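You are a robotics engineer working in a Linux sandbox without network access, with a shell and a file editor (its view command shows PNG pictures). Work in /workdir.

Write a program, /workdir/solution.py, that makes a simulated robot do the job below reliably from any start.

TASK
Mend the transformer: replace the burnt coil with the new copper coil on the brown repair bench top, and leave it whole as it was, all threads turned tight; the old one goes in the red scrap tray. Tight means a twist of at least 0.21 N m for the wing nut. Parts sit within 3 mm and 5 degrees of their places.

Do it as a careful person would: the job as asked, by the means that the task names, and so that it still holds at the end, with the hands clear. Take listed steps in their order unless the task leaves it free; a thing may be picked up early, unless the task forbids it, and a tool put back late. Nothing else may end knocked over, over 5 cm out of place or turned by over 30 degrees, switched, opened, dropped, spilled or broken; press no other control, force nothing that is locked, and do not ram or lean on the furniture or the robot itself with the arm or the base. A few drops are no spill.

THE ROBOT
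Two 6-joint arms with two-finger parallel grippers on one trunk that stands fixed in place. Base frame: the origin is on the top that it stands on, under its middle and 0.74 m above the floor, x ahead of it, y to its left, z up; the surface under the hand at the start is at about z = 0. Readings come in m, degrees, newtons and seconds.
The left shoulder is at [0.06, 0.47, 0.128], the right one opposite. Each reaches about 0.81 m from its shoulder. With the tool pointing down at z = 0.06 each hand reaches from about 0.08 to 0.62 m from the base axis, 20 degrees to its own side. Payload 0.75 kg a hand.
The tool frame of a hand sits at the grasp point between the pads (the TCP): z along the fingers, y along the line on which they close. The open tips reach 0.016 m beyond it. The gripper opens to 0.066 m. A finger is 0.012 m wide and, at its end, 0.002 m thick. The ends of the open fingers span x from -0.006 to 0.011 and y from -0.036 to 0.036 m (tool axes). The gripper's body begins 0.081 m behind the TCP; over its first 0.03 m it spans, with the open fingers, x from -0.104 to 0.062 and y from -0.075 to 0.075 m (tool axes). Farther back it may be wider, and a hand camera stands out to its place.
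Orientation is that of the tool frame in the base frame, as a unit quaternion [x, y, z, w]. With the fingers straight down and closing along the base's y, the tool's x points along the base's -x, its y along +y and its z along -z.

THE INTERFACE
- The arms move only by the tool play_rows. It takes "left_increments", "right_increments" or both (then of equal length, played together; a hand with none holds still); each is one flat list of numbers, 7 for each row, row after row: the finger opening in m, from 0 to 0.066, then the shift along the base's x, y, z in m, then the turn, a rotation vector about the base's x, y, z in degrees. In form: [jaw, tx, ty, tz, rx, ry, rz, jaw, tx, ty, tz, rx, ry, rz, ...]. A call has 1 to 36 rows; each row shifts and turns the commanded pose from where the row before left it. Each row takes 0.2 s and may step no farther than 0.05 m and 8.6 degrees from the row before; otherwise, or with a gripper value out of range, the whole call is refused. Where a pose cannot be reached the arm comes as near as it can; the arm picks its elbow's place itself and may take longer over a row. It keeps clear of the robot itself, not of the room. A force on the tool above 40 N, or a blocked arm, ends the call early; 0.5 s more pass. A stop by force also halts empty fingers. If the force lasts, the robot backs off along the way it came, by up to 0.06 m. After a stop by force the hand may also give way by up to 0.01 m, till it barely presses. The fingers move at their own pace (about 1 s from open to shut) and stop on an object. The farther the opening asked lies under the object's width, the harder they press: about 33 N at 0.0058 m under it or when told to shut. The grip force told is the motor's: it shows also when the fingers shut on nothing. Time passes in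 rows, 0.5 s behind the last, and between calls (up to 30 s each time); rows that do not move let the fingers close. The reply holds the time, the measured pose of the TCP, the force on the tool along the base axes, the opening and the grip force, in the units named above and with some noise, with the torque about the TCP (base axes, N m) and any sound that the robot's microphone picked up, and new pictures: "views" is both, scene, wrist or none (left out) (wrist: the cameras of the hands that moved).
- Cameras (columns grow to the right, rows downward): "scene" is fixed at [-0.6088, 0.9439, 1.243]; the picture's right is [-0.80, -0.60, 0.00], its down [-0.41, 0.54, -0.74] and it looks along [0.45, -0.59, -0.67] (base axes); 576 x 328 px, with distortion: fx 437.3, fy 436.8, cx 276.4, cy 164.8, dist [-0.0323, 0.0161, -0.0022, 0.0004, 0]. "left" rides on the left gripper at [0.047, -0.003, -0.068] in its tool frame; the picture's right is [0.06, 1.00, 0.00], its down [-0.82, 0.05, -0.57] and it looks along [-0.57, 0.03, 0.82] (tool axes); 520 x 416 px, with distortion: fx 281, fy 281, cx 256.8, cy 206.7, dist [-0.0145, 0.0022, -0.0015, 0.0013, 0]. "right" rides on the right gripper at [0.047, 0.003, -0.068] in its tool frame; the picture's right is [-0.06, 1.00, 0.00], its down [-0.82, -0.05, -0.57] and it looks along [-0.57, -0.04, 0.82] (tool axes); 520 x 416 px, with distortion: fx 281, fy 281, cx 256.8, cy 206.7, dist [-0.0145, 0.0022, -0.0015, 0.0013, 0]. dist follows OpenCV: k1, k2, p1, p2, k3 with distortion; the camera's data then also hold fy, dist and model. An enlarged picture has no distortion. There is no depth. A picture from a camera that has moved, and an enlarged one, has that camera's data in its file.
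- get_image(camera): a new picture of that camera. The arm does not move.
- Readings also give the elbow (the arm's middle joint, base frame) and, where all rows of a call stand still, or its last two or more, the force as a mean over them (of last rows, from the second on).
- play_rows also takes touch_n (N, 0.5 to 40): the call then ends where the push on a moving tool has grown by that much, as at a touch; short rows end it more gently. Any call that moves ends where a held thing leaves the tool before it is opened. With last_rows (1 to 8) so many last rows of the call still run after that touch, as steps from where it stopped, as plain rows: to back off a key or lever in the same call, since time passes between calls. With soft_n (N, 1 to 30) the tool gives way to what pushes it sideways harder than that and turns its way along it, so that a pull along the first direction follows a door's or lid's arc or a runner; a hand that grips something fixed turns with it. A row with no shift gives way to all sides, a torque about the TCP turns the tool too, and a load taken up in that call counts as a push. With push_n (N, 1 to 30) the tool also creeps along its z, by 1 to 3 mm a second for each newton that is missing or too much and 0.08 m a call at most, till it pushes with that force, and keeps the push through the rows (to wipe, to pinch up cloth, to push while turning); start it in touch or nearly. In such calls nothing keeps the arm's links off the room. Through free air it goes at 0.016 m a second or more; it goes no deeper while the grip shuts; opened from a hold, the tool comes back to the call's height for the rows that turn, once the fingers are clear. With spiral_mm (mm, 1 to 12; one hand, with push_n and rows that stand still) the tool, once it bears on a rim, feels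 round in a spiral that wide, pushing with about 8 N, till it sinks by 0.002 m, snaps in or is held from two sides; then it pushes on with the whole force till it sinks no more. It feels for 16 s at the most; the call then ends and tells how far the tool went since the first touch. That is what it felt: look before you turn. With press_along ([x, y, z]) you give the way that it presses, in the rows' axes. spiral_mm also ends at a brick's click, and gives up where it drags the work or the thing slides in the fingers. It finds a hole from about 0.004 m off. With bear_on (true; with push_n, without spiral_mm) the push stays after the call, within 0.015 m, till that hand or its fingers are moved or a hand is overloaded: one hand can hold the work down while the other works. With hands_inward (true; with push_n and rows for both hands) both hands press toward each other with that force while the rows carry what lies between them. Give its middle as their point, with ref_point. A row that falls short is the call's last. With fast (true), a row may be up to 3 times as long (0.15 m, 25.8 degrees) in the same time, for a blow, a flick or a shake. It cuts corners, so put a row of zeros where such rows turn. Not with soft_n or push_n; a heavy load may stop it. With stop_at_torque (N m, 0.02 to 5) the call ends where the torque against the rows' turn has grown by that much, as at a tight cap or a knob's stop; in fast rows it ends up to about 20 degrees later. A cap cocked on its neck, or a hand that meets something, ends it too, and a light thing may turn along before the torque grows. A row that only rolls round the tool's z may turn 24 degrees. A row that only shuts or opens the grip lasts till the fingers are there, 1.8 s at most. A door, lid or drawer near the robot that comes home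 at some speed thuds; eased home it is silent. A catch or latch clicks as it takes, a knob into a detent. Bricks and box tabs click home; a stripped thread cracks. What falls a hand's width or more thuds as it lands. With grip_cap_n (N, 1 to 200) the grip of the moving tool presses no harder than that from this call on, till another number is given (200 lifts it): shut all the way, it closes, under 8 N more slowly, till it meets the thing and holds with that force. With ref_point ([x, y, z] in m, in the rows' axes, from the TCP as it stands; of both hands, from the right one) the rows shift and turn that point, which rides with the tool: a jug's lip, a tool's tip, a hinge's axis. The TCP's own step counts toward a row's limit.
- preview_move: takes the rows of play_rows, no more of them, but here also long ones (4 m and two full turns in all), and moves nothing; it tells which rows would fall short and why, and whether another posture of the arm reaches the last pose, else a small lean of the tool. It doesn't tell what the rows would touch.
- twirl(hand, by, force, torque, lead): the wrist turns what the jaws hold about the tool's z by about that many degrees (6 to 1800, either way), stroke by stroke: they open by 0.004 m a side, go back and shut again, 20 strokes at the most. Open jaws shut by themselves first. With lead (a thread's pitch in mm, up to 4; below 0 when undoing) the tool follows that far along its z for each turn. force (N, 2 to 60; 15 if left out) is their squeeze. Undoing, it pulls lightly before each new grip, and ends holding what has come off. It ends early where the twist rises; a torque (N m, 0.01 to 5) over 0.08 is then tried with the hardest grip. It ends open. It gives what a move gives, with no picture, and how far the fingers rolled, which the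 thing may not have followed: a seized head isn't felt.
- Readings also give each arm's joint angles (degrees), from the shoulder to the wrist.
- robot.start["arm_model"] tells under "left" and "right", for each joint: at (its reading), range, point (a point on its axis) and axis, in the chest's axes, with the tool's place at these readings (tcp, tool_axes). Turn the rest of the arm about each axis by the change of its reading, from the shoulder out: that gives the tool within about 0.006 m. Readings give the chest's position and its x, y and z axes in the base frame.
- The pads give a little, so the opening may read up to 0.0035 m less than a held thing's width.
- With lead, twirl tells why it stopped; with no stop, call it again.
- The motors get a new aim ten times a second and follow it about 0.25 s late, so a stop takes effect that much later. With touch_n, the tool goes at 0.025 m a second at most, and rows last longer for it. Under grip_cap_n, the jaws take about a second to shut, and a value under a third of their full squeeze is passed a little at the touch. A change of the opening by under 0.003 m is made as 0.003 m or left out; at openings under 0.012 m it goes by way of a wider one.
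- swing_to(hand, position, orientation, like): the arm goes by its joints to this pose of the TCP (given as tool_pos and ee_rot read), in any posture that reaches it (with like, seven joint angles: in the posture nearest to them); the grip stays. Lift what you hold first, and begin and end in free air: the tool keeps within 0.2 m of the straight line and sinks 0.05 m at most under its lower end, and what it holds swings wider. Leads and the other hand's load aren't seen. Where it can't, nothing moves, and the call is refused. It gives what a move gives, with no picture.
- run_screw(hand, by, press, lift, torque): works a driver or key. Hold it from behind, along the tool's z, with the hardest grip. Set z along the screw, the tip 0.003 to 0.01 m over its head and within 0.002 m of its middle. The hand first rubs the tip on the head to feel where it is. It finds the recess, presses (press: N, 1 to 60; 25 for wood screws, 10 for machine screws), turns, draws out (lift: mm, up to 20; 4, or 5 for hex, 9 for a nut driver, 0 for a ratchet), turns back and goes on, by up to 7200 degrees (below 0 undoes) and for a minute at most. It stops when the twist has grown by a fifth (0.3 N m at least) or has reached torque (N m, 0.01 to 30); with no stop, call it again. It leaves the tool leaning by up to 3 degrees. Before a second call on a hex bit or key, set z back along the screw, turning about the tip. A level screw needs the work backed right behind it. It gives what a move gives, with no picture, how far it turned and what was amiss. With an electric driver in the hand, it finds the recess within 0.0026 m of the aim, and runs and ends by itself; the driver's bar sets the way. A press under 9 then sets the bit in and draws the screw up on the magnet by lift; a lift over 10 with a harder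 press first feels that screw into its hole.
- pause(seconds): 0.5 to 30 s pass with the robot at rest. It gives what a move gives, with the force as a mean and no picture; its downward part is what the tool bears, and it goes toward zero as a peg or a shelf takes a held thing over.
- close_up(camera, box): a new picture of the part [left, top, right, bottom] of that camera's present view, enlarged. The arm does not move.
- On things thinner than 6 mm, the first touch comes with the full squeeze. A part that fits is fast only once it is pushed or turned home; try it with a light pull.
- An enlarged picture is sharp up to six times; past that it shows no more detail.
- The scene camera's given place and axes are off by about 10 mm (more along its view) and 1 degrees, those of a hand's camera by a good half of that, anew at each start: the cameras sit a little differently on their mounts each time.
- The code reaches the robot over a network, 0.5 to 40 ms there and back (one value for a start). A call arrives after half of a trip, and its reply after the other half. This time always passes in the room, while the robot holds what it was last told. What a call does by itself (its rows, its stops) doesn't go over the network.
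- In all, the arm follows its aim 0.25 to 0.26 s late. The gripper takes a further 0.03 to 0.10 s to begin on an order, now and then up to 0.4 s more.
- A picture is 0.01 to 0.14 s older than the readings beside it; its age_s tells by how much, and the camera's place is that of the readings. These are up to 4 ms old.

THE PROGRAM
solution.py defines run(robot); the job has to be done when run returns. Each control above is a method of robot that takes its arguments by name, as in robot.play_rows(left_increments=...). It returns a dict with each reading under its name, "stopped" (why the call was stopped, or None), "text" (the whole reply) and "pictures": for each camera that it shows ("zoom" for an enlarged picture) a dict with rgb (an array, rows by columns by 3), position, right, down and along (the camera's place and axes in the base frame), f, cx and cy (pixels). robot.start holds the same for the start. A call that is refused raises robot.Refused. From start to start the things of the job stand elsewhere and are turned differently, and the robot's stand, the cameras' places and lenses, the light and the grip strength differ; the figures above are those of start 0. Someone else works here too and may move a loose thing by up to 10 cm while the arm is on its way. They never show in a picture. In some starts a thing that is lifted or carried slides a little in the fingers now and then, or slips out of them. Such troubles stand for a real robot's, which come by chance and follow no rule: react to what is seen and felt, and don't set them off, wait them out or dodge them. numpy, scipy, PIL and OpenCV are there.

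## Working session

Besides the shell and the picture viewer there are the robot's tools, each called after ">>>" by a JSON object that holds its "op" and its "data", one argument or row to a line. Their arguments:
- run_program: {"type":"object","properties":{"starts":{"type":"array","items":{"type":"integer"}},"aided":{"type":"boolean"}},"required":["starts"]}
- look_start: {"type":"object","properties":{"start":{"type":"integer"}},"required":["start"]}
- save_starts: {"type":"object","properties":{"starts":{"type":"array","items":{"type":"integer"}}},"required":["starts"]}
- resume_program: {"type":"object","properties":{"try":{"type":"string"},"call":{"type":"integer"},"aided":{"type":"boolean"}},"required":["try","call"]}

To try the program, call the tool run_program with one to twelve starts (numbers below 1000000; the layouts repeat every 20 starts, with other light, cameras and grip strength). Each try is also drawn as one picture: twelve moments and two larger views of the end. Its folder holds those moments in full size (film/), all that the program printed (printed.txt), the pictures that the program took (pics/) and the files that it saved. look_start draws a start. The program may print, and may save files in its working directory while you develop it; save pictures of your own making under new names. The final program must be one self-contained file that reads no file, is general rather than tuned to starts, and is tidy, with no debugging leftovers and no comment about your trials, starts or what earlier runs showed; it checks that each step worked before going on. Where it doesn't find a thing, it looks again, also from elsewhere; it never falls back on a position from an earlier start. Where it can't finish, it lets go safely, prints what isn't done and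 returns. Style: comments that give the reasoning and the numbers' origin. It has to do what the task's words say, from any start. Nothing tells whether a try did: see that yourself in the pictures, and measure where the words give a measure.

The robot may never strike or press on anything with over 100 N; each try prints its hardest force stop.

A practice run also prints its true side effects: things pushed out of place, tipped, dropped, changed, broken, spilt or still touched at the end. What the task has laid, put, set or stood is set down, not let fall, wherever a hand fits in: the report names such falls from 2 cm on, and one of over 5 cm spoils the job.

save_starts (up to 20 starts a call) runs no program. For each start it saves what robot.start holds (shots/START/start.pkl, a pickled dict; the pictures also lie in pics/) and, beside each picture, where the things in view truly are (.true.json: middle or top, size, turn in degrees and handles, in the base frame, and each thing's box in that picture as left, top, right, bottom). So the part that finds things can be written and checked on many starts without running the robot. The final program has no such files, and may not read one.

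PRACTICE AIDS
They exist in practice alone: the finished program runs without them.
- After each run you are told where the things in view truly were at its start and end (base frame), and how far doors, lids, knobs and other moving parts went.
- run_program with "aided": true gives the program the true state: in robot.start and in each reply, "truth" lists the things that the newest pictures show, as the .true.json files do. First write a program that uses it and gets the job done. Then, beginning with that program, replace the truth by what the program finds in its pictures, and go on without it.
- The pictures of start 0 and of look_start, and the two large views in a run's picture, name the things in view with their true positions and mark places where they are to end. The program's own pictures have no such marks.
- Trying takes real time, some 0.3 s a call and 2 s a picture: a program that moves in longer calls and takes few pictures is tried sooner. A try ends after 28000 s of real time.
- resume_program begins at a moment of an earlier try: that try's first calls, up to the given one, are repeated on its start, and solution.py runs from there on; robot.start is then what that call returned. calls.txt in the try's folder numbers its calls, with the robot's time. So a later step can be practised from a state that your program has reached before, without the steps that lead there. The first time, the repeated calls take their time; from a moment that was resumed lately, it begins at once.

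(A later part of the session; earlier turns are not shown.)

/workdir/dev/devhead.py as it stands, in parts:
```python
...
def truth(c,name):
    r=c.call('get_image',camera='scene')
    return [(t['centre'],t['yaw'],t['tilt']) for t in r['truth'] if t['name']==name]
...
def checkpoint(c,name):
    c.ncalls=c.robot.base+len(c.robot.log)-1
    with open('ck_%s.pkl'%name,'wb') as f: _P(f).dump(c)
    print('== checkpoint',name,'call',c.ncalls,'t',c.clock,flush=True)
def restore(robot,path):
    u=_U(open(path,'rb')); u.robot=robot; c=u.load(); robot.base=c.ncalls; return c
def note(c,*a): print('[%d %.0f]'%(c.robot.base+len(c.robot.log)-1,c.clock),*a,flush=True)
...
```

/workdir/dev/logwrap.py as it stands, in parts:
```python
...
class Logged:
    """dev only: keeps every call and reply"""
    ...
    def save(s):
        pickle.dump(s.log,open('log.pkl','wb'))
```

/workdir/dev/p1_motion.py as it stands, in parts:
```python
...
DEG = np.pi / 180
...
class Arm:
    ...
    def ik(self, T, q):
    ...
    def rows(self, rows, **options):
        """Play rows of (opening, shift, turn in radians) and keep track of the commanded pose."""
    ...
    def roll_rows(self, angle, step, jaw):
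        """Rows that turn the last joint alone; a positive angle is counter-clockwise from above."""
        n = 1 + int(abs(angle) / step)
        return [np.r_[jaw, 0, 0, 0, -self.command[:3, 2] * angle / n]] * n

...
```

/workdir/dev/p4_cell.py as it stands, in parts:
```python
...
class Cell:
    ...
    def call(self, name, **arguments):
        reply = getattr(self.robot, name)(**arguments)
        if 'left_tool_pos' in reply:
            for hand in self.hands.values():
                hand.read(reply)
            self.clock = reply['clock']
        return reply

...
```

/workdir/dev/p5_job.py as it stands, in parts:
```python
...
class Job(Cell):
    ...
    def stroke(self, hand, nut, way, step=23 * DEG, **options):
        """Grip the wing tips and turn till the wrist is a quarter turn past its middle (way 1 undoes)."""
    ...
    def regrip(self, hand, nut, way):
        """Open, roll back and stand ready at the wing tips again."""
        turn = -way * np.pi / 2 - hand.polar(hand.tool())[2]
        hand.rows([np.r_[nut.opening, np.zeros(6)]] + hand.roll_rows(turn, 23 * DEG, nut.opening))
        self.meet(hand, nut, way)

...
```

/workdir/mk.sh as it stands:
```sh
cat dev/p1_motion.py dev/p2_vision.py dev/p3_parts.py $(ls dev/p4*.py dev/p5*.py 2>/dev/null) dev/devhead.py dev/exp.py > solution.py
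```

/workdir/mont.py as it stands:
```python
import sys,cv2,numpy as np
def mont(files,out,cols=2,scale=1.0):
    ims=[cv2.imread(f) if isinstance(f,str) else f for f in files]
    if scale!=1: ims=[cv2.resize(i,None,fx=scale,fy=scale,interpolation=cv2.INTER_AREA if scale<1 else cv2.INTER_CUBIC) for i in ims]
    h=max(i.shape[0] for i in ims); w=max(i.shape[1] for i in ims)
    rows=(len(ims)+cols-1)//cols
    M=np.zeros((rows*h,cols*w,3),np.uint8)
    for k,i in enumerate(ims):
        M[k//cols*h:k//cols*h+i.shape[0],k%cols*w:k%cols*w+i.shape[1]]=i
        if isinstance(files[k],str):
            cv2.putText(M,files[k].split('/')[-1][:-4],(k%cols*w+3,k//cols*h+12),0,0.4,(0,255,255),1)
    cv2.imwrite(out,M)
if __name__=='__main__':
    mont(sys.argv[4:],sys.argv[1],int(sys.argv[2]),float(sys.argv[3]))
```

```bash
cd /workdir && cat dev/p4_cell.py
```

```text
# ---------------------------------------------------------------- calibration

class Hand(Arm):
    """An arm whose true pose is kept known through its camera."""

    SPREAD = np.r_[np.array([1.0, 0.8, 0.8, 2.5, 1.5, 2.5]) * DEG, [5 * MM] * 3, [0.6 * DEG] * 3,
                   np.array([0.5, 0.5, 0.8]) * MM, [0.2 * DEG] * 3]

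    def __init__(self, cell, side, first):
        super().__init__(cell, side)
        self.own = slice(first, first + 18)
        picture = cell.robot.start['pictures'][side]
        self.lens = picture['f'], np.array([picture['cx'], picture['cy']]), np.array(picture['rgb'].shape[1::-1])
        self.mount = inv(self.T) @ View(picture).T
        self.seen_from = self.T
        self.held = None

    def fading(self, T):
        d = gap(self.seen_from, T)
        return np.exp(-np.linalg.norm(d[:3]) / 0.15 - np.linalg.norm(d[3:]) / (120 * DEG))

    def tool(self, state=None):
        e = (self.cell.state if state is None else state)[self.own]
        return moved(self.fk(self.q + e[:6]), e[12:] * self.fading(self.T))

    def eye(self, state=None):
        """The camera in the tool's frame."""
        return moved(self.mount, (self.cell.state if state is None else state)[self.own][6:12])

    def reading_for(self, T):
        e = self.cell.state[self.own]
        azimuth, _, twist = self.polar(T)
        was = self.polar(self.T)
        q = self.q + e[:6]
        q[0] += wrap(azimuth - was[0]) * np.sign(self.axes[0, 2])
        q[5] += (twist - was[2]) * np.sign(self.axes[5, 2])
        return self.fk(self.ik(moved(T, -e[12:] * self.fading(T)), q) - e[:6])

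    def move(self, *stations, **options):
        return self.go(*[self.reading_for(T) for T in stations], **options)

    def place(self, T, step=0.012, **options):
        d = gap(self.tool(), T)
        if np.linalg.norm(d[:3]) > 4 * MM or np.linalg.norm(d[3:]) > 2 * DEG:
            self.move(T, step=step)
        return self.settle(self.reading_for(T), **options)

    def travel(self, T, height):
        """Up to the given height, round the shoulder on an arc that keeps off the mast, and down to T."""
        start = self.tool()
        (a0, r0, t0), (a1, r1, t1) = self.polar(start), self.polar(T)
        tilt = rotvec(rz(-a0 - t0 + a1 + t1) @ start[:3, :3] @ T[:3, :3].T)

        def station(s, radius, z):
            azimuth, twist = a0 + s * wrap(a1 - a0), t0 + s * (t1 - t0)
            R = rz(azimuth + twist - a1 - t1) @ rot((1 - s) * tilt) @ T[:3, :3]
            return pose([*(self.shoulder[:2] + radius * np.array([np.cos(azimuth), np.sin(azimuth)])), z], R)

        z0, z1 = max(start[2, 3], height), max(T[2, 3], height)
        inner = 0.3 if abs(wrap(a1 - a0)) > 15 * DEG else 1.0
        n = int(max(abs(t1 - t0) / (30 * DEG), abs(wrap(a1 - a0)) / (10 * DEG))) + 1
        stations = [station(0, r0, z0)] + [station(s, min(r0 + s * (r1 - r0), inner), z0 + s * (z1 - z0))
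                                           for s in np.arange(n + 1) / n] + [station(1, r1, z1), T]
        keep = [start]
        for S in stations:
            if np.abs(gap(keep[-1], S)).max() > 2 * MM or S is T:
                keep.append(S)
        return self.move(*keep[1:])

    def grip(self, width, **options):
        return self.rows([np.r_[width, np.zeros(6)]] * 2, **options)

    def look(self, point=None, times=2.0, whole=True):
        """New pictures: the whole view and, if a point is given, the part around it, enlarged."""
        self.cell.age(self)
        views = []
        if whole:
            views.append(View(self.cell.call('get_image', camera=self.side)['pictures'][self.side]))
        if point is not None:
            f, centre, size = self.lens
            C = apply(inv(self.tool() @ self.eye()), point)
            half = size / times / 2
            middle = np.clip(f * C[:2] / max(C[2], 0.01) + centre, half, size - half)
            box = [float(x) for x in np.r_[middle - half, middle + half]]
            views.append(View(self.cell.call('close_up', camera=self.side, box=box)['pictures']['zoom']))
        return self.posed(views)

    def inspect(self, part, T):
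        """Pictures of a part at T. Of a long one, the far end tells where it lies along its length."""
        if part.size[0] < 0.1:
            return self.look(apply(T, [0, 0, part.size[2] / 2]), 3.0 if part.shape is NUT else 1.5)
        ends = apply(T, [[end * (part.size[0] / 2 - 0.008), 0, part.size[2]] for end in (-1, 1)])
        return self.look(min(ends, key=lambda end: end @ self.tool()[:3, 0]), 4.0)

    def posed(self, views, load=True):
        cover = Shape().add(finger_shape(self.width), self.tool(), edges=False)
        if load and self.held is not None:
            cover.add(self.held.shape, self.tool() @ self.held.in_hand, edges=False)
        for view in views:
            view.T, view.cover = self.tool() @ self.eye(), cover
        return views

    def learn_mount(self, views):
        fingers = finger_shape(self.width)
        fingers.solids = []
        for view in views:
            view.T, view.cover = self.eye(), Shape()
        fit = self.cell.learn(fingers, views, lambda state: inv(self.eye(state)), np.zeros(3), 0.6)
        self.posed(views)
        return fit

    def learn_pose(self, views, without=None, least=0.45):
        cell = self.cell
        shape = cell.assembly(without)
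        if without is not None:
            shape.add(without.shape, without.fitted, edges=without.shape is CHANNEL)
        fit = cell.learn(shape, views,
                         lambda state: inv(self.tool(state) @ self.eye(state)) @ cell.core(state),
                         self.tool()[:3, 3], least)
        self.posed(views)
        return fit

    def learn_load(self, views):
        """Fit the held part in the hand: it can slide and swivel only in the plane of the pads."""
        part = self.held
        self.posed(views, load=False)
        tool, tips = self.tool(), np.array([0, 0, 0.012])
        across = part.in_hand[:3, 1] * np.sign(part.in_hand[1, 1])
        guess = pose(tips, rot(np.cross(across, [0, 1, 0]))) @ pose(-tips) @ part.in_hand
        guess[1, 3] = 0
        axes = np.kron(np.eye(2), tool[:3, :3])
        spread = np.r_[np.array([3.0, 0.4, 2.5]) * MM, np.array([0.4, 4.0, part.twists]) * DEG]
        fit = Fit(part.shape, views, tool @ guess, axes * spread ** 2 @ axes.T, apply(tool, tips)).search()
        fit.good = fit.match >= part.least
        if fit.good:
            part.in_hand = inv(tool) @ fit.T
        self.posed(views)
        return fit

    def hold(self, part):
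        self.held, self.weight = part, part.weight if part else 0.0


class Part:
    play = 1 * MM

    def __init__(self, name, shape, seat, size, opening, tips, entry, weight, middle=3.8):
        self.name, self.shape, self.seat, self.weight = name, shape, seat, weight
        self.size = np.array(size) * MM
        self.opening, self.tips, self.entry, self.middle = opening * MM, tips * MM, entry * MM, middle * MM
        self.least, self.twists = (0.35, 8.0) if shape is NUT else (0.45, 0.6)
        self.fitted = seat
        self.T = None
        self.in_hand = None

    def grip(self, turn, lean=0.0):
        """The tool's pose in the part's frame."""
        return down([0, 0, self.tips], turn) @ pose(R=rot([0, -lean, 0])) @ pose([-self.middle, 0, -16 * MM])


class Cell:
    def __init__(self, robot):
        self.robot = robot
        self.hands = {'left': Hand(self, 'left', 0), 'right': Hand(self, 'right', 18)}
        self.state = np.zeros(42)
        self.doubt = np.diag(np.r_[Hand.SPREAD, Hand.SPREAD, 10 * MM, 10 * MM, 1 * MM,
                                   0.15 * DEG, 0.15 * DEG, 2 * DEG] ** 2)
        self.core_guess = np.eye(4)
        self.nuts = [Part('wing nut', NUT, at(end * STUD_X, 0, NUT_Z, np.pi / 2), (13, 33, 17), 44, 4.5, STUD_TOP, 0.1, 0)
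                     for end in (1, -1)]
        self.channel = Part('clamp channel', CHANNEL, at(0, 0, CHANNEL_Z), (200, 35, 11), 50, 3.5, STUD_TOP - 8, 1.5)
        self.bar = Part('laminated bar', BAR, at(0, 0, BAR_Z), (160, 28, 16), 40, 5, SLEEVE_TOP, 3.0)
        self.burnt, self.new = (Part(name, COIL, at(0, 0, COIL_Z), (46, 52, 52), 66, 41, LEG_TOP, 1.5)
                                for name in ('burnt coil', 'new coil'))
        self.new.fitted = None
        self.parts = [*self.nuts, self.channel, self.bar, self.burnt, self.new]

    def call(self, name, **arguments):
        reply = getattr(self.robot, name)(**arguments)
        if 'left_tool_pos' in reply:
            for hand in self.hands.values():
                hand.read(reply)
            self.clock = reply['clock']
        return reply

    def core(self, state=None):
        return moved(self.core_guess, (self.state if state is None else state)[36:])

    def assembly(self, without=None):
        s = Shape().add(CORE)
        if self.bar.fitted is None:
            for x in (-55, 0, 55):
                s.add(LEG, at(x))
        for part in self.parts:
            if part.fitted is not None and part is not without:
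                s.add(part.shape, part.fitted, edges=part.shape is not NUT)
        return s

    def age(self, hand):
        keep = np.ones(42)
        rest = slice(hand.own.start + 12, hand.own.stop)
        keep[rest] = 0.95 * hand.fading(hand.T)
        fresh = np.zeros(42)
        fresh[rest] = (1 - keep[rest] ** 2) * Hand.SPREAD[12:] ** 2
        fresh[[36, 37, 41]] = (0.15 * MM) ** 2, (0.15 * MM) ** 2, (0.05 * DEG) ** 2
        self.state = self.state * keep
        self.doubt = self.doubt * np.outer(keep, keep) + np.diag(fresh)
        hand.seen_from = hand.T

    def learn(self, shape, views, in_camera, pivot, least):
        """Fit a shape whose pose in the camera's frame follows from the state, and update that."""
        camera = views[0].T
        guess = camera @ in_camera(self.state)

        def offset(state):
            D = camera @ in_camera(state) @ inv(guess)
            return np.r_[apply(D, pivot) - pivot, rotvec(D)]

        def slopes(state):
            x = offset(state)
            return x, np.array([offset(state + 1e-5 * e) - x for e in np.eye(42)]).T / 1e-5

        x, G = slopes(self.state)
        spread = 2 * G @ self.doubt @ G.T + np.diag(np.r_[[0.7 * MM] * 3, [0.3 * DEG] * 3] ** 2)
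        fit = Fit(shape, views[:1], guess, spread, pivot).search()
        if len(views) > 1:
            fit.views = views
            fit.refine()
        fit.good = fit.match >= least and fit.count >= 40
        if fit.good:
            total = np.linalg.inv(fit.cov)
            floor = np.linalg.inv(np.eye(6) + (total - fit.weight) @ np.diag(np.r_[[0.05 * MM] * 3, [0.04 * DEG] * 3] ** 2))
            H, b = floor @ (total - fit.weight), floor @ total @ fit.x
            before, weight = self.state, np.linalg.inv(self.doubt)
            for k in range(3):
                if k:
                    x, G = slopes(self.state)
                self.doubt = np.linalg.inv(weight + G.T @ H @ G)
                self.state = self.state + self.doubt @ (G.T @ (b - H @ x) - weight @ (self.state - before))
        return fit
```

```bash
cd /workdir && cat dev/p5_job.py; cat dev/devhead.py; cat dev/exp.py; cat dev/t8.py
```

```text
# ---------------------------------------------------------------- the job

UP = np.array([0.0, 0.0, 1.0])
PITCH = 1 * MM
SAFE = 0.135


class Slipped(Exception):
    """The hand no longer holds its part."""


class Job(Cell):
    def where(self, part):
        return part.T if part.fitted is None else self.core() @ part.fitted

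    def nearest_hand(self, T):
        return min(self.hands.values(), key=lambda hand: hand.polar(T)[1])

    @staticmethod
    def facing(hand, T, relative, twist=0.0):
        """Every part looks the same after half a turn: take the way round that suits the wrist."""
        return min((T @ pose(R=rz(turn)) for turn in (0, np.pi)),
                   key=lambda S: abs(hand.polar(S @ relative)[2] - twist))

    def grip_pose(self, hand, part, lean=0.0, twist=0.0):
        grip = part.grip(0, lean)
        return self.facing(hand, self.where(part), grip, twist) @ grip

    def rest_pose(self, hand):
        return down([0.16, np.sign(hand.shoulder[1]) * 0.28, 0.24], -np.sign(hand.shoulder[1]) * 65 * DEG)

    def use(self, hand):
        """Only one hand works at a time; the other waits on its own side."""
        for other in self.hands.values():
            if other is not hand and np.linalg.norm(gap(other.tool(), self.rest_pose(other))[:3]) > 0.06:
                other.travel(self.rest_pose(other), 0.2)

    def calibrate(self, hand):
        self.use(hand)
        end = np.sign(apply(inv(self.core()), hand.shoulder)[0])
        spot = apply(self.core(), [end * 0.136, 0, 0.2])
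        heading = hand.polar(pose(spot))[0]
        hand.travel(down(spot, heading), 0.2)
        views = hand.look()
        for side in (-1, 1):
            views += hand.look(apply(hand.tool(), [0, side * 0.04, 0]), 2, whole=False)
        f = hand.learn_mount(views)
        g = hand.learn_pose(views[:1])
        note(self, 'mount', f.match, 'pose', g.match, mmdeg(g.x))  #dev
        spot = apply(self.core(), [end * 0.086, 0, 0.17])
        for twist in (80, -80):
            hand.travel(down(spot, heading + twist * DEG), 0.17)
            g = hand.learn_pose(hand.look())
            note(self, 'pose', g.match, mmdeg(g.x))  #dev

    # ------------------------------------------------------------ looking

    def see_core(self, hand, views, without=None):
        fit = hand.learn_pose(views, without)
        note(self, '   core %.2f n%d' % (fit.match, fit.count), mmdeg(fit.x))  #dev
        if not fit.good:
            keep(self, 'badcore', views, [(self.assembly(), self.core())])  #dev
            raise Failed('lost sight of the transformer')

    def see(self, hand, part):
        """Look at a part where it is thought to be and correct its pose. Tells whether it is there."""
        views = hand.inspect(part, self.where(part))
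        if part.fitted is None:
            spread = np.r_[6 * MM, 6 * MM, 3 * MM, 1 * DEG, 1 * DEG, 6 * DEG]
        else:
            self.see_core(hand, views, without=part)
            spread = np.r_[1 * MM, 1 * MM, 1.5 * MM, 0.5 * DEG, 0.5 * DEG, (10 if part.shape is NUT else 1) * DEG]
            for view in views:
                view.cover = Shape().add(view.cover).add(self.assembly(without=part), self.core(), edges=False)
        if part.shape is NUT:
            views = views[1:]
        fit = Fit(part.shape, views, self.where(part), spread).search()
        note(self, '   see %s %.2f n%d' % (part.name, fit.match, fit.count), mmdeg(fit.x), *([] if part.fitted is None else ['off seat', mmdeg(gap(part.seat, inv(self.core()) @ fit.T))]))  #dev
        keep(self, 'see', views, [(part.shape, fit.T)] + ([] if part.fitted is None else [(self.assembly(part), self.core())]))  #dev
        if fit.match < part.least:
            return False
        if part.fitted is None:
            part.T = fit.T
        else:
            part.fitted = inv(self.core()) @ fit.T
        return True

    def check_grip(self, hand):
        if abs(hand.width - hand.held.size[1] + 2 * MM) > 4 * MM or hand.squeeze < 10:
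            note(self, 'grip', hand.width, hand.squeeze)  #dev
            raise Slipped()

    def see_load(self, hand, core=False):
        self.check_grip(hand)
        part = hand.held
        views = hand.inspect(part, hand.tool() @ part.in_hand)
        fit = hand.learn_load(views)
        note(self, '   load %.2f n%d' % (fit.match, fit.count), mmdeg(fit.x), 'in hand', mmdeg(gap(np.eye(4), inv(part.grip(0)) @ np.eye(4)) * 0 + gap(part.grip(0), inv(part.in_hand))))  #dev
        if core:
            self.see_core(hand, views)
        keep(self, 'load', views, [(self.assembly(), self.core())], hand)  #dev
        if not fit.good:
            raise Slipped()

    # ------------------------------------------------------------ taking and laying down

    def take(self, hand, part, lean=0.0):
        self.use(hand)
        hand.jaw = part.opening
        above = part.size[2] - part.tips + 0.012
        hand.travel(shifted(self.grip_pose(hand, part, lean), UP * (above + 0.02)), SAFE + 0.03)
        if not self.see(hand, part):
            raise Failed('the %s is not where it was' % part.name)
        hand.place(shifted(self.grip_pose(hand, part, lean), UP * above), tol=1.5 * MM, tol_z=3 * MM, tilt=1.5 * DEG, yaw=1.5 * DEG)
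        if not self.see(hand, part):
            raise Failed('the %s is not where it was' % part.name)
        n = hand.place(self.grip_pose(hand, part, lean), tol=0.9 * MM, tol_z=1.3 * MM)
        hand.grip(part.size[1] - 8 * MM)
        note(self, 'gripped', part.name, n, hand.width, hand.squeeze, mmdeg(gap(self.grip_pose(hand, part, lean), hand.tool())))  #dev
        self.lift(hand, part, lean)

    def lift(self, hand, part, lean=0.0):
        """Raise the part in the jaws straight up until it is clear of everything."""
        T = self.facing(hand, self.where(part), part.grip(0, lean), hand.polar(hand.tool())[2])
        part.in_hand = inv(hand.tool()) @ T
        part.fitted = part.T = None
        hand.hold(part)
        self.check_grip(hand)
        start = hand.tool()  #dev
        stopped = hand.move(shifted(hand.tool(), UP * (max(part.entry + 0.012, 0.03) - T[2, 3] if T[2, 3] > 0.02 else 0.03)), step=0.006)
        note(self, 'lifted', stopped, mmdeg(gap(start, hand.tool())), 'lead', (hand.ik(hand.command, hand.q) - hand.q) / DEG, 'F', hand.force, 'J', hand.chain(hand.q)[1][2])  #dev
        self.see_load(hand)

    def carry(self, hand, T):
        """Bring the held part to T, its foot higher than the studs on the way."""
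        part = hand.held
        goal = T @ inv(part.in_hand)
        hand.travel(goal, SAFE + goal[2, 3] - T[2, 3])
        self.check_grip(hand)

    def press(self, hand, level):
        """Lower the held part until it rests, at about the given level. Returns its height then."""
        for _ in range(6):
            height = (hand.tool() @ hand.held.in_hand)[2, 3]
            went = hand.dip(8 * MM, rows=3)
            note(self, '   dip from %.1f went %.1f' % (height / MM, went / MM), hand.force)  #dev
            if went < 2.5 * MM:
                break
        self.check_grip(hand)
        return height - went

    def let_go(self, hand):
        part = hand.held
        hand.hold(None)
        hand.relax()
        hand.grip(part.opening)
        hand.move(shifted(hand.tool(), UP * (part.size[2] - part.tips + 0.015)), step=0.008)

    def put_down(self, hand, T):
        part = hand.held
        T = self.facing(hand, T, inv(part.in_hand))
        self.carry(hand, shifted(T, UP * 0.04))
        self.see_load(hand)
        hand.place(shifted(T, UP * 0.006) @ inv(part.in_hand), tol=4 * MM, tol_z=3 * MM, yaw=3 * DEG)
        self.press(hand, T[2, 3])
        part.T = hand.tool() @ part.in_hand
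        self.let_go(hand)
        if not self.see(hand, part):
            raise Failed('the %s is not where it was put' % part.name)

    # ------------------------------------------------------------ fitting

    def fit_on(self, hand, twist=0.0):
        """Set the held part on its seat; it stays in the jaws."""
        part = hand.held
        long = part.size[0] > 0.1
        seat = inv(self.core()) @ self.facing(hand, self.core() @ part.seat, inv(part.in_hand), twist)
        yaw = 0.5 * MM / (part.size[0] / 2)

        def over(z, aside=(0, 0)):
            return self.core() @ pose([seat[0, 3] + aside[0], seat[1, 3] + aside[1], z], seat)

        def bring(z, aside=(0, 0), tol=1 * MM):
            return hand.place(over(z, aside) @ inv(part.in_hand), tol=tol, yaw=yaw, point=part.in_hand[:3, 3])

        # A long part hides the transformer under it, so the hand takes its bearings from beside it.
        high = max(part.entry, STUD_TOP * MM * long) + 0.008
        beside = (0, 0.03 * long * np.sign(self.core()[:2, 1] @ self.core()[:2, 3]))
        self.carry(hand, over(high, beside))
        self.see_load(hand, core=True)
        if long:
            bring(high, beside, 2 * MM)
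            self.see_load(hand, core=True)
            bring(high)
        for aside in np.array([(0, 0), (0, 0), (1, 0), (-1, 0), (0, 1), (0, -1), (2, 0), (-2, 0)]) * part.play:
            for _ in range(3):
                n = bring(part.entry + 3.5 * MM, aside, 0.35 * MM)
                self.see_load(hand, core=part is not self.channel)
                error = gap(hand.tool() @ part.in_hand, over(part.entry + 3.5 * MM, aside))
                note(self, 'align', n, mmdeg(error))  #dev
                if np.all(np.abs(error) < [0.5 * MM, 0.5 * MM, 2.5 * MM, 1.5 * DEG, 1.5 * DEG, 1.4 * yaw]):
                    break
            snap(self, 's%04d' % (self.robot.base + len(self.robot.log)), apply(self.core(), [0, 0, 0.09]), 4)  #dev
            before = part.in_hand
            went = hand.dip(11 * MM, rows=4)
            if long:
                self.see_load(hand)
            # Caught at one end, a long part swivels between the pads while its middle goes on down.
            caught = abs(gap(before, part.in_hand)[4]) * part.size[0] / 2
            depth = part.entry - (inv(self.core()) @ hand.tool() @ part.in_hand)[2, 3] - caught
            note(self, 'entered', aside / MM, went / MM, depth / MM, caught / MM, hand.force)  #dev
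            if depth > 3 * MM:
                break
            hand.dip(-6 * MM)
        else:
            raise Failed('the %s does not go on' % part.name)
        if part.shape is not NUT:
            stopped = hand.move(over(seat[2, 3] + 2 * MM) @ inv(part.in_hand), step=0.005)
            note(self, 'down', stopped, mmdeg(gap(over(seat[2, 3]), hand.tool() @ part.in_hand)), hand.force)  #dev
        height = self.press(hand, seat[2, 3])
        note(self, 'rests at', height / MM, mmdeg(gap(over(seat[2, 3]), hand.tool() @ part.in_hand)))  #dev
        part.fitted = inv(self.core()) @ over(height if part.shape is NUT else seat[2, 3])

    # ------------------------------------------------------------ the nuts

    def stroke(self, hand, nut, way, step=23 * DEG, **options):
        """Grip the wing tips and turn till the wrist is a quarter turn past its middle (way 1 undoes)."""
        turn = way * np.pi / 2 - hand.polar(hand.tool())[2]
        rows = hand.roll_rows(turn, step, 0.025)
        rise = np.r_[0, 0, 0, PITCH * turn / (2 * np.pi) / len(rows), 0, 0, 0]
        stopped = hand.rows([np.r_[0.025, np.zeros(6)]] + [row + rise for row in rows], **options)
        turn = hand.polar(hand.tool())[2] - (way * np.pi / 2 - turn)
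        nut.fitted = pose(UP * PITCH * turn / (2 * np.pi)) @ nut.fitted @ pose(R=rz(turn))
        note(self, 'stroke %.0f' % (turn / DEG), stopped, 'w', hand.width, 'F', hand.force, 'T', hand.torque[2], mmdeg(gap(self.grip_pose(hand, nut, twist=way * np.pi / 2), hand.tool())))  #dev
        return stopped

    def regrip(self, hand, nut, way):
        """Open, roll back and stand ready at the wing tips again."""
        turn = -way * np.pi / 2 - hand.polar(hand.tool())[2]
        hand.rows([np.r_[nut.opening, np.zeros(6)]] + hand.roll_rows(turn, 23 * DEG, nut.opening))
        self.meet(hand, nut, way)

    def meet(self, hand, nut, way):
        if not self.see(hand, nut):
            raise Failed('lost sight of a wing nut')
        nut.fitted = pose([*nut.seat[:2, 3], nut.fitted[2, 3]], rz(yaw_of(nut.fitted)))
        goal = self.grip_pose(hand, nut, twist=-way * np.pi / 2)
        turn = hand.polar(goal)[2] - hand.polar(hand.tool())[2]
        if abs(turn) > 1 * DEG:
            hand.rows(hand.roll_rows(turn, 23 * DEG, nut.opening))
        n = hand.place(goal, tol=1.0 * MM, tilt=1.5 * DEG, yaw=2.5 * DEG)
        note(self, '   met %.1f' % (turn / DEG), n)  #dev

    def unscrew(self, hand, nut):
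        """Turn the nut until it comes up with a light pull, and lift it off."""
        self.use(hand)
        hand.jaw = nut.opening
        hand.travel(shifted(self.grip_pose(hand, nut, twist=-np.pi / 2), UP * 0.028), SAFE + 0.02)
        self.meet(hand, nut, 1)
        for _ in range(30):
            stopped = self.stroke(hand, nut, 1)
            if not stopped and nut.fitted[2, 3] > nut.seat[2, 3] + 4.5 * MM:
                before, T = hand.command, self.where(nut)
                rose = -hand.dip(-7 * MM)
                note(self, '   tug', rose / MM, hand.force)  #dev
                if rose > 3.5 * MM:
                    nut.fitted = pose(UP * rose) @ nut.fitted
                    return self.lift(hand, nut)
                hand.aim([before])
            self.regrip(hand, nut, 1)
        raise Failed('a wing nut does not come off')

    def screw(self, hand, nut):
        """Turn the nut down from where it sits on its stud until it is nearly home."""
        hand.hold(None)
        for _ in range(30):
            self.stroke(hand, nut, -1)
            self.regrip(hand, nut, -1)
            if nut.fitted[2, 3] < nut.seat[2, 3] + 1.0 * MM:
                return
        raise Failed('a wing nut does not go down')


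import sys,pickle,os,io,time; sys.path.insert(0,'/workdir/dev')
from logwrap import Logged
np.set_printoptions(precision=2,suppress=True,linewidth=200)
def draw(view,items,k=1):
    im=cv2.resize(view.rgb[:,:,::-1],None,fx=k,fy=k,interpolation=cv2.INTER_CUBIC)
    for i,(shape,T) in enumerate(items):
        P,D=view.outline(shape,T,most=300)
        for u in view.project(apply(T,P)): cv2.circle(im,tuple(np.round(((u+0.5)*k-0.5)*16).astype(int)),10,[(255,0,0),(0,255,0),(255,0,255),(0,255,255)][i%4],-1,cv2.LINE_AA,4)
    return im
def mmdeg(x): return np.r_[x[:3]/MM,x[3:]/DEG]
def snap(c,name,point,times=6):
    v=c.sv; half=v.size/times/2; m=np.clip(v.project(point),half,v.size-half)
    r=c.call('close_up',camera='scene',box=[float(x) for x in np.r_[m-half,m+half]]); cv2.imwrite(name+'.png',r['pictures']['zoom']['rgb'][:,:,::-1])
def truth(c,name):
    r=c.call('get_image',camera='scene')
    return [(t['centre'],t['yaw'],t['tilt']) for t in r['truth'] if t['name']==name]
class _P(pickle.Pickler):
    def persistent_id(s,o):
        if isinstance(o,Logged): return 'robot'
        if isinstance(o,(Shape,type)) or type(o).__name__=='function':
            for k,v in globals().items():
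                if v is o and not k.startswith('_') and (isinstance(o,Shape) or getattr(o,'__module__',None)==Cell.__module__): return k
class _U(pickle.Unpickler):
    def persistent_load(s,k): return s.robot if k=='robot' else globals()[k]
def checkpoint(c,name):
    c.ncalls=c.robot.base+len(c.robot.log)-1
    with open('ck_%s.pkl'%name,'wb') as f: _P(f).dump(c)
    print('== checkpoint',name,'call',c.ncalls,'t',c.clock,flush=True)
def restore(robot,path):
    u=_U(open(path,'rb')); u.robot=robot; c=u.load(); robot.base=c.ncalls; return c
def note(c,*a): print('[%d %.0f]'%(c.robot.base+len(c.robot.log)-1,c.clock),*a,flush=True)
def keep(c,name,views,items,hand=None):
    n=c.robot.base+len(c.robot.log)-1
    ims=[]
    for v in views:
        im=draw(v,items)
        if hand is not None and hand.held is not None:
            cover=v.cover; v.cover=Shape().add(finger_shape(hand.width),hand.tool(),edges=False)
            T=hand.tool()@hand.held.in_hand; P,D=v.outline(hand.held.shape,T,most=300); v.cover=cover
            for u in v.project(apply(T,P)): cv2.circle(im,tuple(np.round(u*16).astype(int)),10,(0,255,0),-1,cv2.LINE_AA,4)
        ims.append(cv2.resize(im,(520,416)))
    cv2.imwrite('v%04d_%s.jpg'%(n,name),np.hstack(ims))
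    if hand is not None and hand.held is not None: items=items+[(hand.held.shape,hand.tool()@hand.held.in_hand)]
    with open('v%04d_%s.pkl'%(n,name),'wb') as f: _P(f).dump(([(v.rgb,v.f,v.c,v.T,v.cover.solids) for v in views],[(s.solids,s.edges.astype(np.float32),T) for s,T in items], hand and (hand.tool(),hand.width)))

def steps(c):
    L,R=c.hands['left'],c.hands['right']
    def start():
        for a in (L,R):
            a.sync(); a.go(shifted(a.T,[-0.02,0,0.04])); a.travel(shifted(c.rest_pose(a),UP*0.05),0.3)
    P=lambda x,y,yaw,z=0: pose([x,y,z],rz(yaw*DEG))
    return [('start',start),('calR',lambda:c.calibrate(R)),
      ('nutR',lambda:c.unscrew(R,c.nuts[0])),('parkR',lambda:c.put_down(R,P(0.17,-0.25,65))),
      ('calL',lambda:c.calibrate(L)),
      ('nutL',lambda:c.unscrew(L,c.nuts[1])),('parkL',lambda:c.put_down(L,P(0.03,0.17,-90))),
      ('chan',lambda:c.take(R,c.channel)),('parkC',lambda:c.put_down(R,P(-0.17,-0.15,170))),
      ('bar',lambda:c.take(R,c.bar)),('parkB',lambda:c.put_down(R,P(-0.03,-0.25,170))),
      ('burnt',lambda:c.take(L,c.burnt,6*DEG)),('tray',lambda:c.put_down(L,P(0.185,0.235,-90,0.004))),
      ('new',lambda:newcoil(c,R)),('fitN',lambda:(c.fit_on(R),c.let_go(R),c.see(R,c.new))),
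      ('bar2',lambda:c.take(R,c.bar)),('fitB',lambda:(c.fit_on(R),c.let_go(R),c.see(R,c.bar))),
      ('chan2',lambda:c.take(R,c.channel)),('fitC',lambda:(c.fit_on(R),c.let_go(R),c.see(R,c.channel))),
      ('nutR2',lambda:c.take(R,c.nuts[0])),('fitR',lambda:c.fit_on(R,np.pi/2)),('screwR',lambda:c.screw(R,c.nuts[0])),
      ]
def newcoil(c,R):
    try: c.take(R,c.new)
    except Failed:
        r=c.call('get_image',camera='right')
        coil=[t for t in r['truth'] if t['name']=='copper coil' and t['centre'][2]<0.04][0]
        c.new.T=pose([*coil['centre'][:2],0],rz(coil['yaw']*DEG)); c.take(R,c.new)
RESUME='/workdir/runs/021_start3/ck_bar2.pkl'
STOP=None
def run(robot):
    import traceback
    robot=Logged(robot)
    if RESUME: c=restore(robot,RESUME)
    else:
        core=[t for t in robot.start['truth'] if t['name']=='clamp channel'][0]['centre']
        coil=[t for t in robot.start['truth'] if t['name']=='copper coil' and t['centre'][2]<0.04][0]
        c=Job(robot); c.core_guess=pose([core[0]+0.005,core[1]-0.005,0],rz(-np.pi/2)); c.sv=View(robot.start['pictures']['scene']); c.step=0; c.clock=0
        c.new.T=pose([*coil['centre'][:2],0],rz(coil['yaw']*DEG))
    try:
        for name,f in steps(c)[c.step:]:
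            f(); c.step+=1; checkpoint(c,name)
            if name==STOP: break
    except Exception as e: traceback.print_exc(file=sys.stdout)
    finally:
        robot.save()
import sys,runpy
g=runpy.run_path('/workdir/solution.py'); globals().update({k:v for k,v in g.items() if not k.startswith('__')})
from mont import mont
def load(f):
    u=g['_U'](open(f,'rb')); vs,items,h=u.load(); out=[]
    for rgb,f_,c,T,sol in vs:
        v=View(dict(rgb=rgb,f=f_,cx=c[0],cy=c[1],position=T[:3,3],right=T[:3,0],down=T[:3,1],along=T[:3,2])); v.cover.solids=sol; out.append(v)
    its=[]
    for sol,e,T in items:
        s=Shape(); s.solids=sol; s.edges=e.astype(float); its.append((s,T))
    return out,its,h
if __name__=='__main__':
    ims=[]
    for f in sys.argv[1:]:
        vs,its,h=load(f)
        for v in vs:
            v.cover.solids=v.cover.solids[:4]; ims.append(draw(v,its,1.7*520/v.size[0]))
    mont(ims,'/tmp/m.png',2)
```

```bash
cd /workdir && sed -i '1s|.*|import sys,runpy; sys.path.insert(0,"/workdir")|' dev/t8.py && python3 dev/t8.py runs/023_start3/v0461_load.pkl runs/023_start3/v0513_see.pkl; tail -50 runs/023_start3/printed.txt | cut -c1-220; cat dev/logwrap.py; cat mont.py
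```

```text
[449 638] lifted None [ 0.34 -0.5  30.31  0.11 -0.19  0.2 ] lead [-0.02 -0.46 -0.32  0.1   0.09  0.15] F [-1.2 -0.4  0. ] J [ 0.   -0.23 -0.23 -0.01  0.    0.  ]
[451 638]    load 0.73 n514 [ 0.13  0.41  0.5  -0.18  0.18 -0.1 ] in hand [-0.37 -0.03 -1.29 -0.09 -0.4   0.09]
== checkpoint nutR2 call 451 t 637.5
[454 645]    load 0.76 n515 [ 0.01 -0.04  0.05 -0.1   0.11 -0.08] in hand [-0.34 -0.02 -1.34 -0.1  -0.29  0.08]
[454 645]    core 0.75 n402 [1.18 0.27 2.38 0.01 0.58 0.03]
[461 652]    load 0.75 n515 [-0.   -0.04 -0.01 -0.11 -0.09 -0.06] in hand [-0.36 -0.01 -1.33 -0.12 -0.37  0.05]
[461 652]    core 0.75 n394 [ 0.16  0.07 -0.42 -0.03  0.07 -0.04]
[461 652] align 5 [-0.12  0.08 -1.02 -0.46  0.93 -0.73]
[463 655] entered [0. 0.] 11.604020742790766 6.977559358527591 0.0 [-0.8  0.1 -1.5]
[464 657]    dip from 106.7 went 3.8 [-0.3 -2.9  1.3]
[465 659]    dip from 102.9 went 0.1 [-1.5 -6.2  7.2]
[465 659] rests at 102.80805008672911 [-1.35 -0.14  4.14 -2.1  -0.3   0.95]
== checkpoint fitR call 465 t 658.9
[466 661] stroke -195 None w 0.031 F [-2.7 -7.9  2.3] T 0.09 [-0.53  0.78 -1.25 -2.18  0.43  0.92]
[469 664]    core 0.69 n489 [ 0.37  0.09 -0.39  0.23  0.37  0.02]
[469 664]    see wing nut 0.70 n371 [-1.27  0.4   1.31 -0.4  -1.47  0.92] off seat [ -0.41  -1.27   4.58   1.51  -0.21 -14.55]
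[473 670]    met 2.8 2
[474 672] stroke -180 None w 0.0316 F [-2.2 -0.2  0.3] T 0.1 [-1.6   0.57  1.37  0.22  0.51  0.08]
[477 675]    core 0.68 n498 [ 0.08 -0.25 -0.01  0.01  0.1  -0.1 ]
[477 675]    see wing nut 0.69 n369 [-1.26  0.44 -0.02 -0.41 -1.44 -0.49] off seat [ -0.44  -1.26   4.06  -0.34  -2.14 164.83]
[478 677]    met 2.2 0
[479 680] stroke -180 None w 0.0316 F [-2.4 -0.6 -0.1] T 0.11 [-1.63  0.53  1.82  0.22  0.6   0.31]
[482 682]    core 0.70 n504 [ 0.13  0.08 -0.02  0.03  0.05 -0.08]
[482 682]    see wing nut 0.69 n380 [-1.28  0.46 -0.07 -0.36 -1.43 -0.06] off seat [ -0.46  -1.27   3.5    1.47  -0.19 -14.76]
[483 684]    met 2.0 0
[484 687] stroke -180 None w 0.0316 F [-1.   3.3 -0.2] T 0.09 [-2.9   0.66  1.62  0.21  0.67  0.65]
[487 689]    core 0.69 n500 [ 0.1  -0.18  0.28  0.02  0.05 -0.  ]
[487 689]    see wing nut 0.70 n370 [-1.23  0.42  0.02 -0.41 -1.41 -0.18] off seat [ -0.43  -1.23   3.01  -0.34  -2.11 164.87]
[489 692]    met 2.1 1
[490 695] stroke -180 None w 0.0316 F [-2.8 -1.9  0.9] T 0.07 [-2.45  0.96  0.61 -0.03  0.52  0.34]
[493 698]    core 0.69 n512 [-0.15  0.12 -0.15  0.06  0.14 -0.01]
[493 698]    see wing nut 0.69 n370 [-1.27  0.44  0.1  -0.46 -1.45 -0.33] off seat [ -0.45  -1.27   2.61   1.5   -0.27 -15.45]
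[494 699]    met 1.7 0
[495 702] stroke -180 None w 0.0316 F [-0.7  3.1  0.9] T 0.06 [-2.65  0.98  1.05  0.01  0.52  0.87]
[498 704]    core 0.70 n511 [-0.03 -0.04  0.23  0.02  0.1  -0.09]
[498 704]    see wing nut 0.69 n370 [-1.29  0.41 -0.13 -0.43 -1.46  0.03] off seat [ -0.42  -1.29   1.99  -0.34  -2.18 164.48]
[499 706]    met 1.4 0
[500 709] stroke -180 None w 0.0316 F [-2.1  0.6  0.5] T 0.04 [-3.09  1.1   0.94  0.03  0.62  0.87]
[503 712]    core 0.67 n516 [ 0.04 -0.1  -0.17 -0.05  0.09  0.07]
[503 712]    see wing nut 0.70 n370 [-1.29  0.4   0.02 -0.46 -1.5  -0.04] off seat [ -0.4   -1.29   1.51   1.55  -0.26 -15.44]
[504 713]    met 1.4 0
[505 716] stroke -179 None w 0.0316 F [-2.6  3.1  0.6] T 0.09 [-2.52  0.77  1.34  0.02  0.41  0.34]
[508 719]    core 0.69 n521 [ 0.24  0.2   0.13  0.08  0.03 -0.22]
[508 719]    see wing nut 0.70 n370 [-1.26  0.43 -0.01 -0.38 -1.46 -0.21] off seat [ -0.44  -1.26   1.    -0.29  -2.17 165.34]
[509 720]    met 2.3 0
[510 723] stroke -181 None w 0.0316 F [-1.1  3.4  2.5] T 0.02 [-3.34  0.73  1.53  0.09  0.51  0.77]
[513 726]    core 0.66 n522 [-0.07 -0.22 -0.12  0.03  0.11  0.2 ]
[513 726]    see wing nut 0.67 n370 [-1.3   0.38  0.03 -0.44 -1.4  -0.1 ] off seat [ -0.39  -1.3    0.54   1.45  -0.26 -15.27]
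[514 728]    met 1.9 0
== checkpoint screwR call 514 t 727.5
import pickle, numpy as np
class Logged:
    """dev only: keeps every call and reply"""
    def __init__(s, robot):
        s._r=robot; s.base=0; s.start=robot.start; s.Refused=robot.Refused; s.log=[('start',{},s._strip(robot.start))]
    def _strip(s,r):
        r=dict(r); r['pictures']={c:{k:v for k,v in p.items() if k!='rgb'} for c,p in r.get('pictures',{}).items()}
        return r
    def __getattr__(s,name):
        f=getattr(s._r,name)
        def call(**kw):
            r=f(**kw); s.log.append((name,kw,s._strip(r))); return r
        return call
    def save(s):
        pickle.dump(s.log,open('log.pkl','wb'))
import sys,cv2,numpy as np
def mont(files,out,cols=2,scale=1.0):
    ims=[cv2.imread(f) if isinstance(f,str) else f for f in files]
    if scale!=1: ims=[cv2.resize(i,None,fx=scale,fy=scale,interpolation=cv2.INTER_AREA if scale<1 else cv2.INTER_CUBIC) for i in ims]
    h=max(i.shape[0] for i in ims); w=max(i.shape[1] for i in ims)
    rows=(len(ims)+cols-1)//cols
    M=np.zeros((rows*h,cols*w,3),np.uint8)
    for k,i in enumerate(ims):
        M[k//cols*h:k//cols*h+i.shape[0],k%cols*w:k%cols*w+i.shape[1]]=i
        if isinstance(files[k],str):
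            cv2.putText(M,files[k].split('/')[-1][:-4],(k%cols*w+3,k//cols*h+12),0,0.4,(0,255,255),1)
    cv2.imwrite(out,M)
if __name__=='__main__':
    mont(sys.argv[4:],sys.argv[1],int(sys.argv[2]),float(sys.argv[3]))
```

View /tmp/m.png

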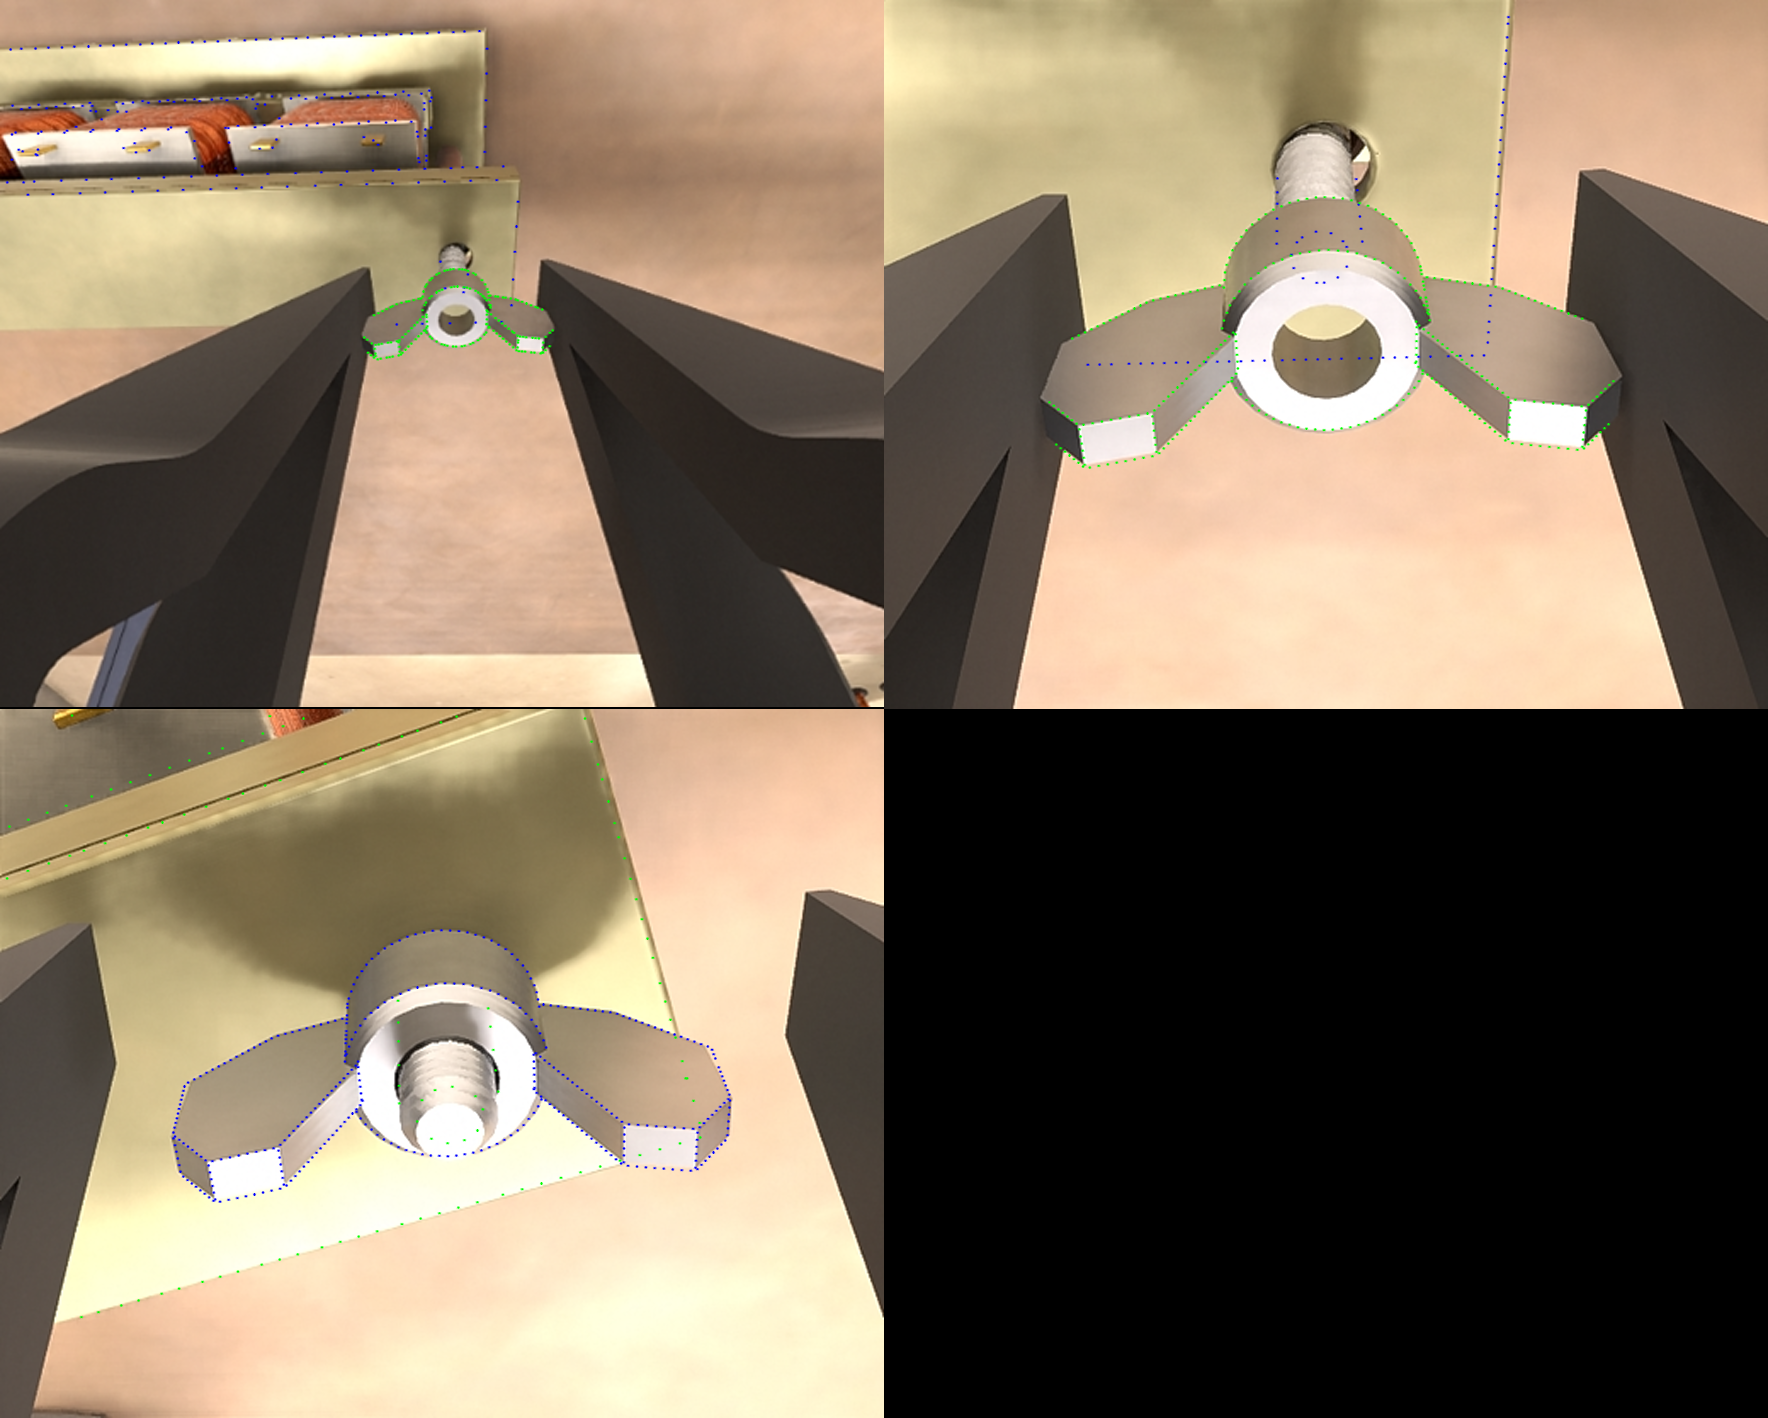

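```bash
cd /workdir && cp dev/exp.py dev/exp_job2.py && cat > dev/exp.py <<'EOF'

RESUME='/workdir/runs/023_start3/ck_screwR.pkl'
def run(robot):
    import traceback
    robot=Logged(robot)
    c=restore(robot,RESUME); R=c.hands['right']; nut=c.nuts[0]
    try:
        for k in range(6):
            st=c.stroke(R,nut,-1,step=8*DEG,stop_at_torque=0.15)
            r=robot.log[-2 if st else -1][2]
            print(r['text'][:400] if st else '', r['right_torque'], truth(c,'wing nut'))
            if st: break
            c.regrip(R,nut,-1)
        checkpoint(c,'touch')
        for k in range(14):
            R.rows(R.roll_rows(-0.7*DEG,23*DEG,0.025)+[np.r_[0.025,np.zeros(6)]]*2)
            lead=(R.ik(R.command,R.q)-R.q)/DEG
            r=c.call('get_image',camera='scene')
            note(c,'q7 %.2f lead %.2f'%(R.q[5]/DEG,lead[5]),R.torque,R.width,[(t['name'][:5],t['yaw']) for t in r['truth'] if t['name'] in('wing nut','clamp channel')])
    except Exception as e: traceback.print_exc(file=sys.stdout)
    finally:
        robot.save()
EOF
sh mk.sh
```

```text
(no output)
```

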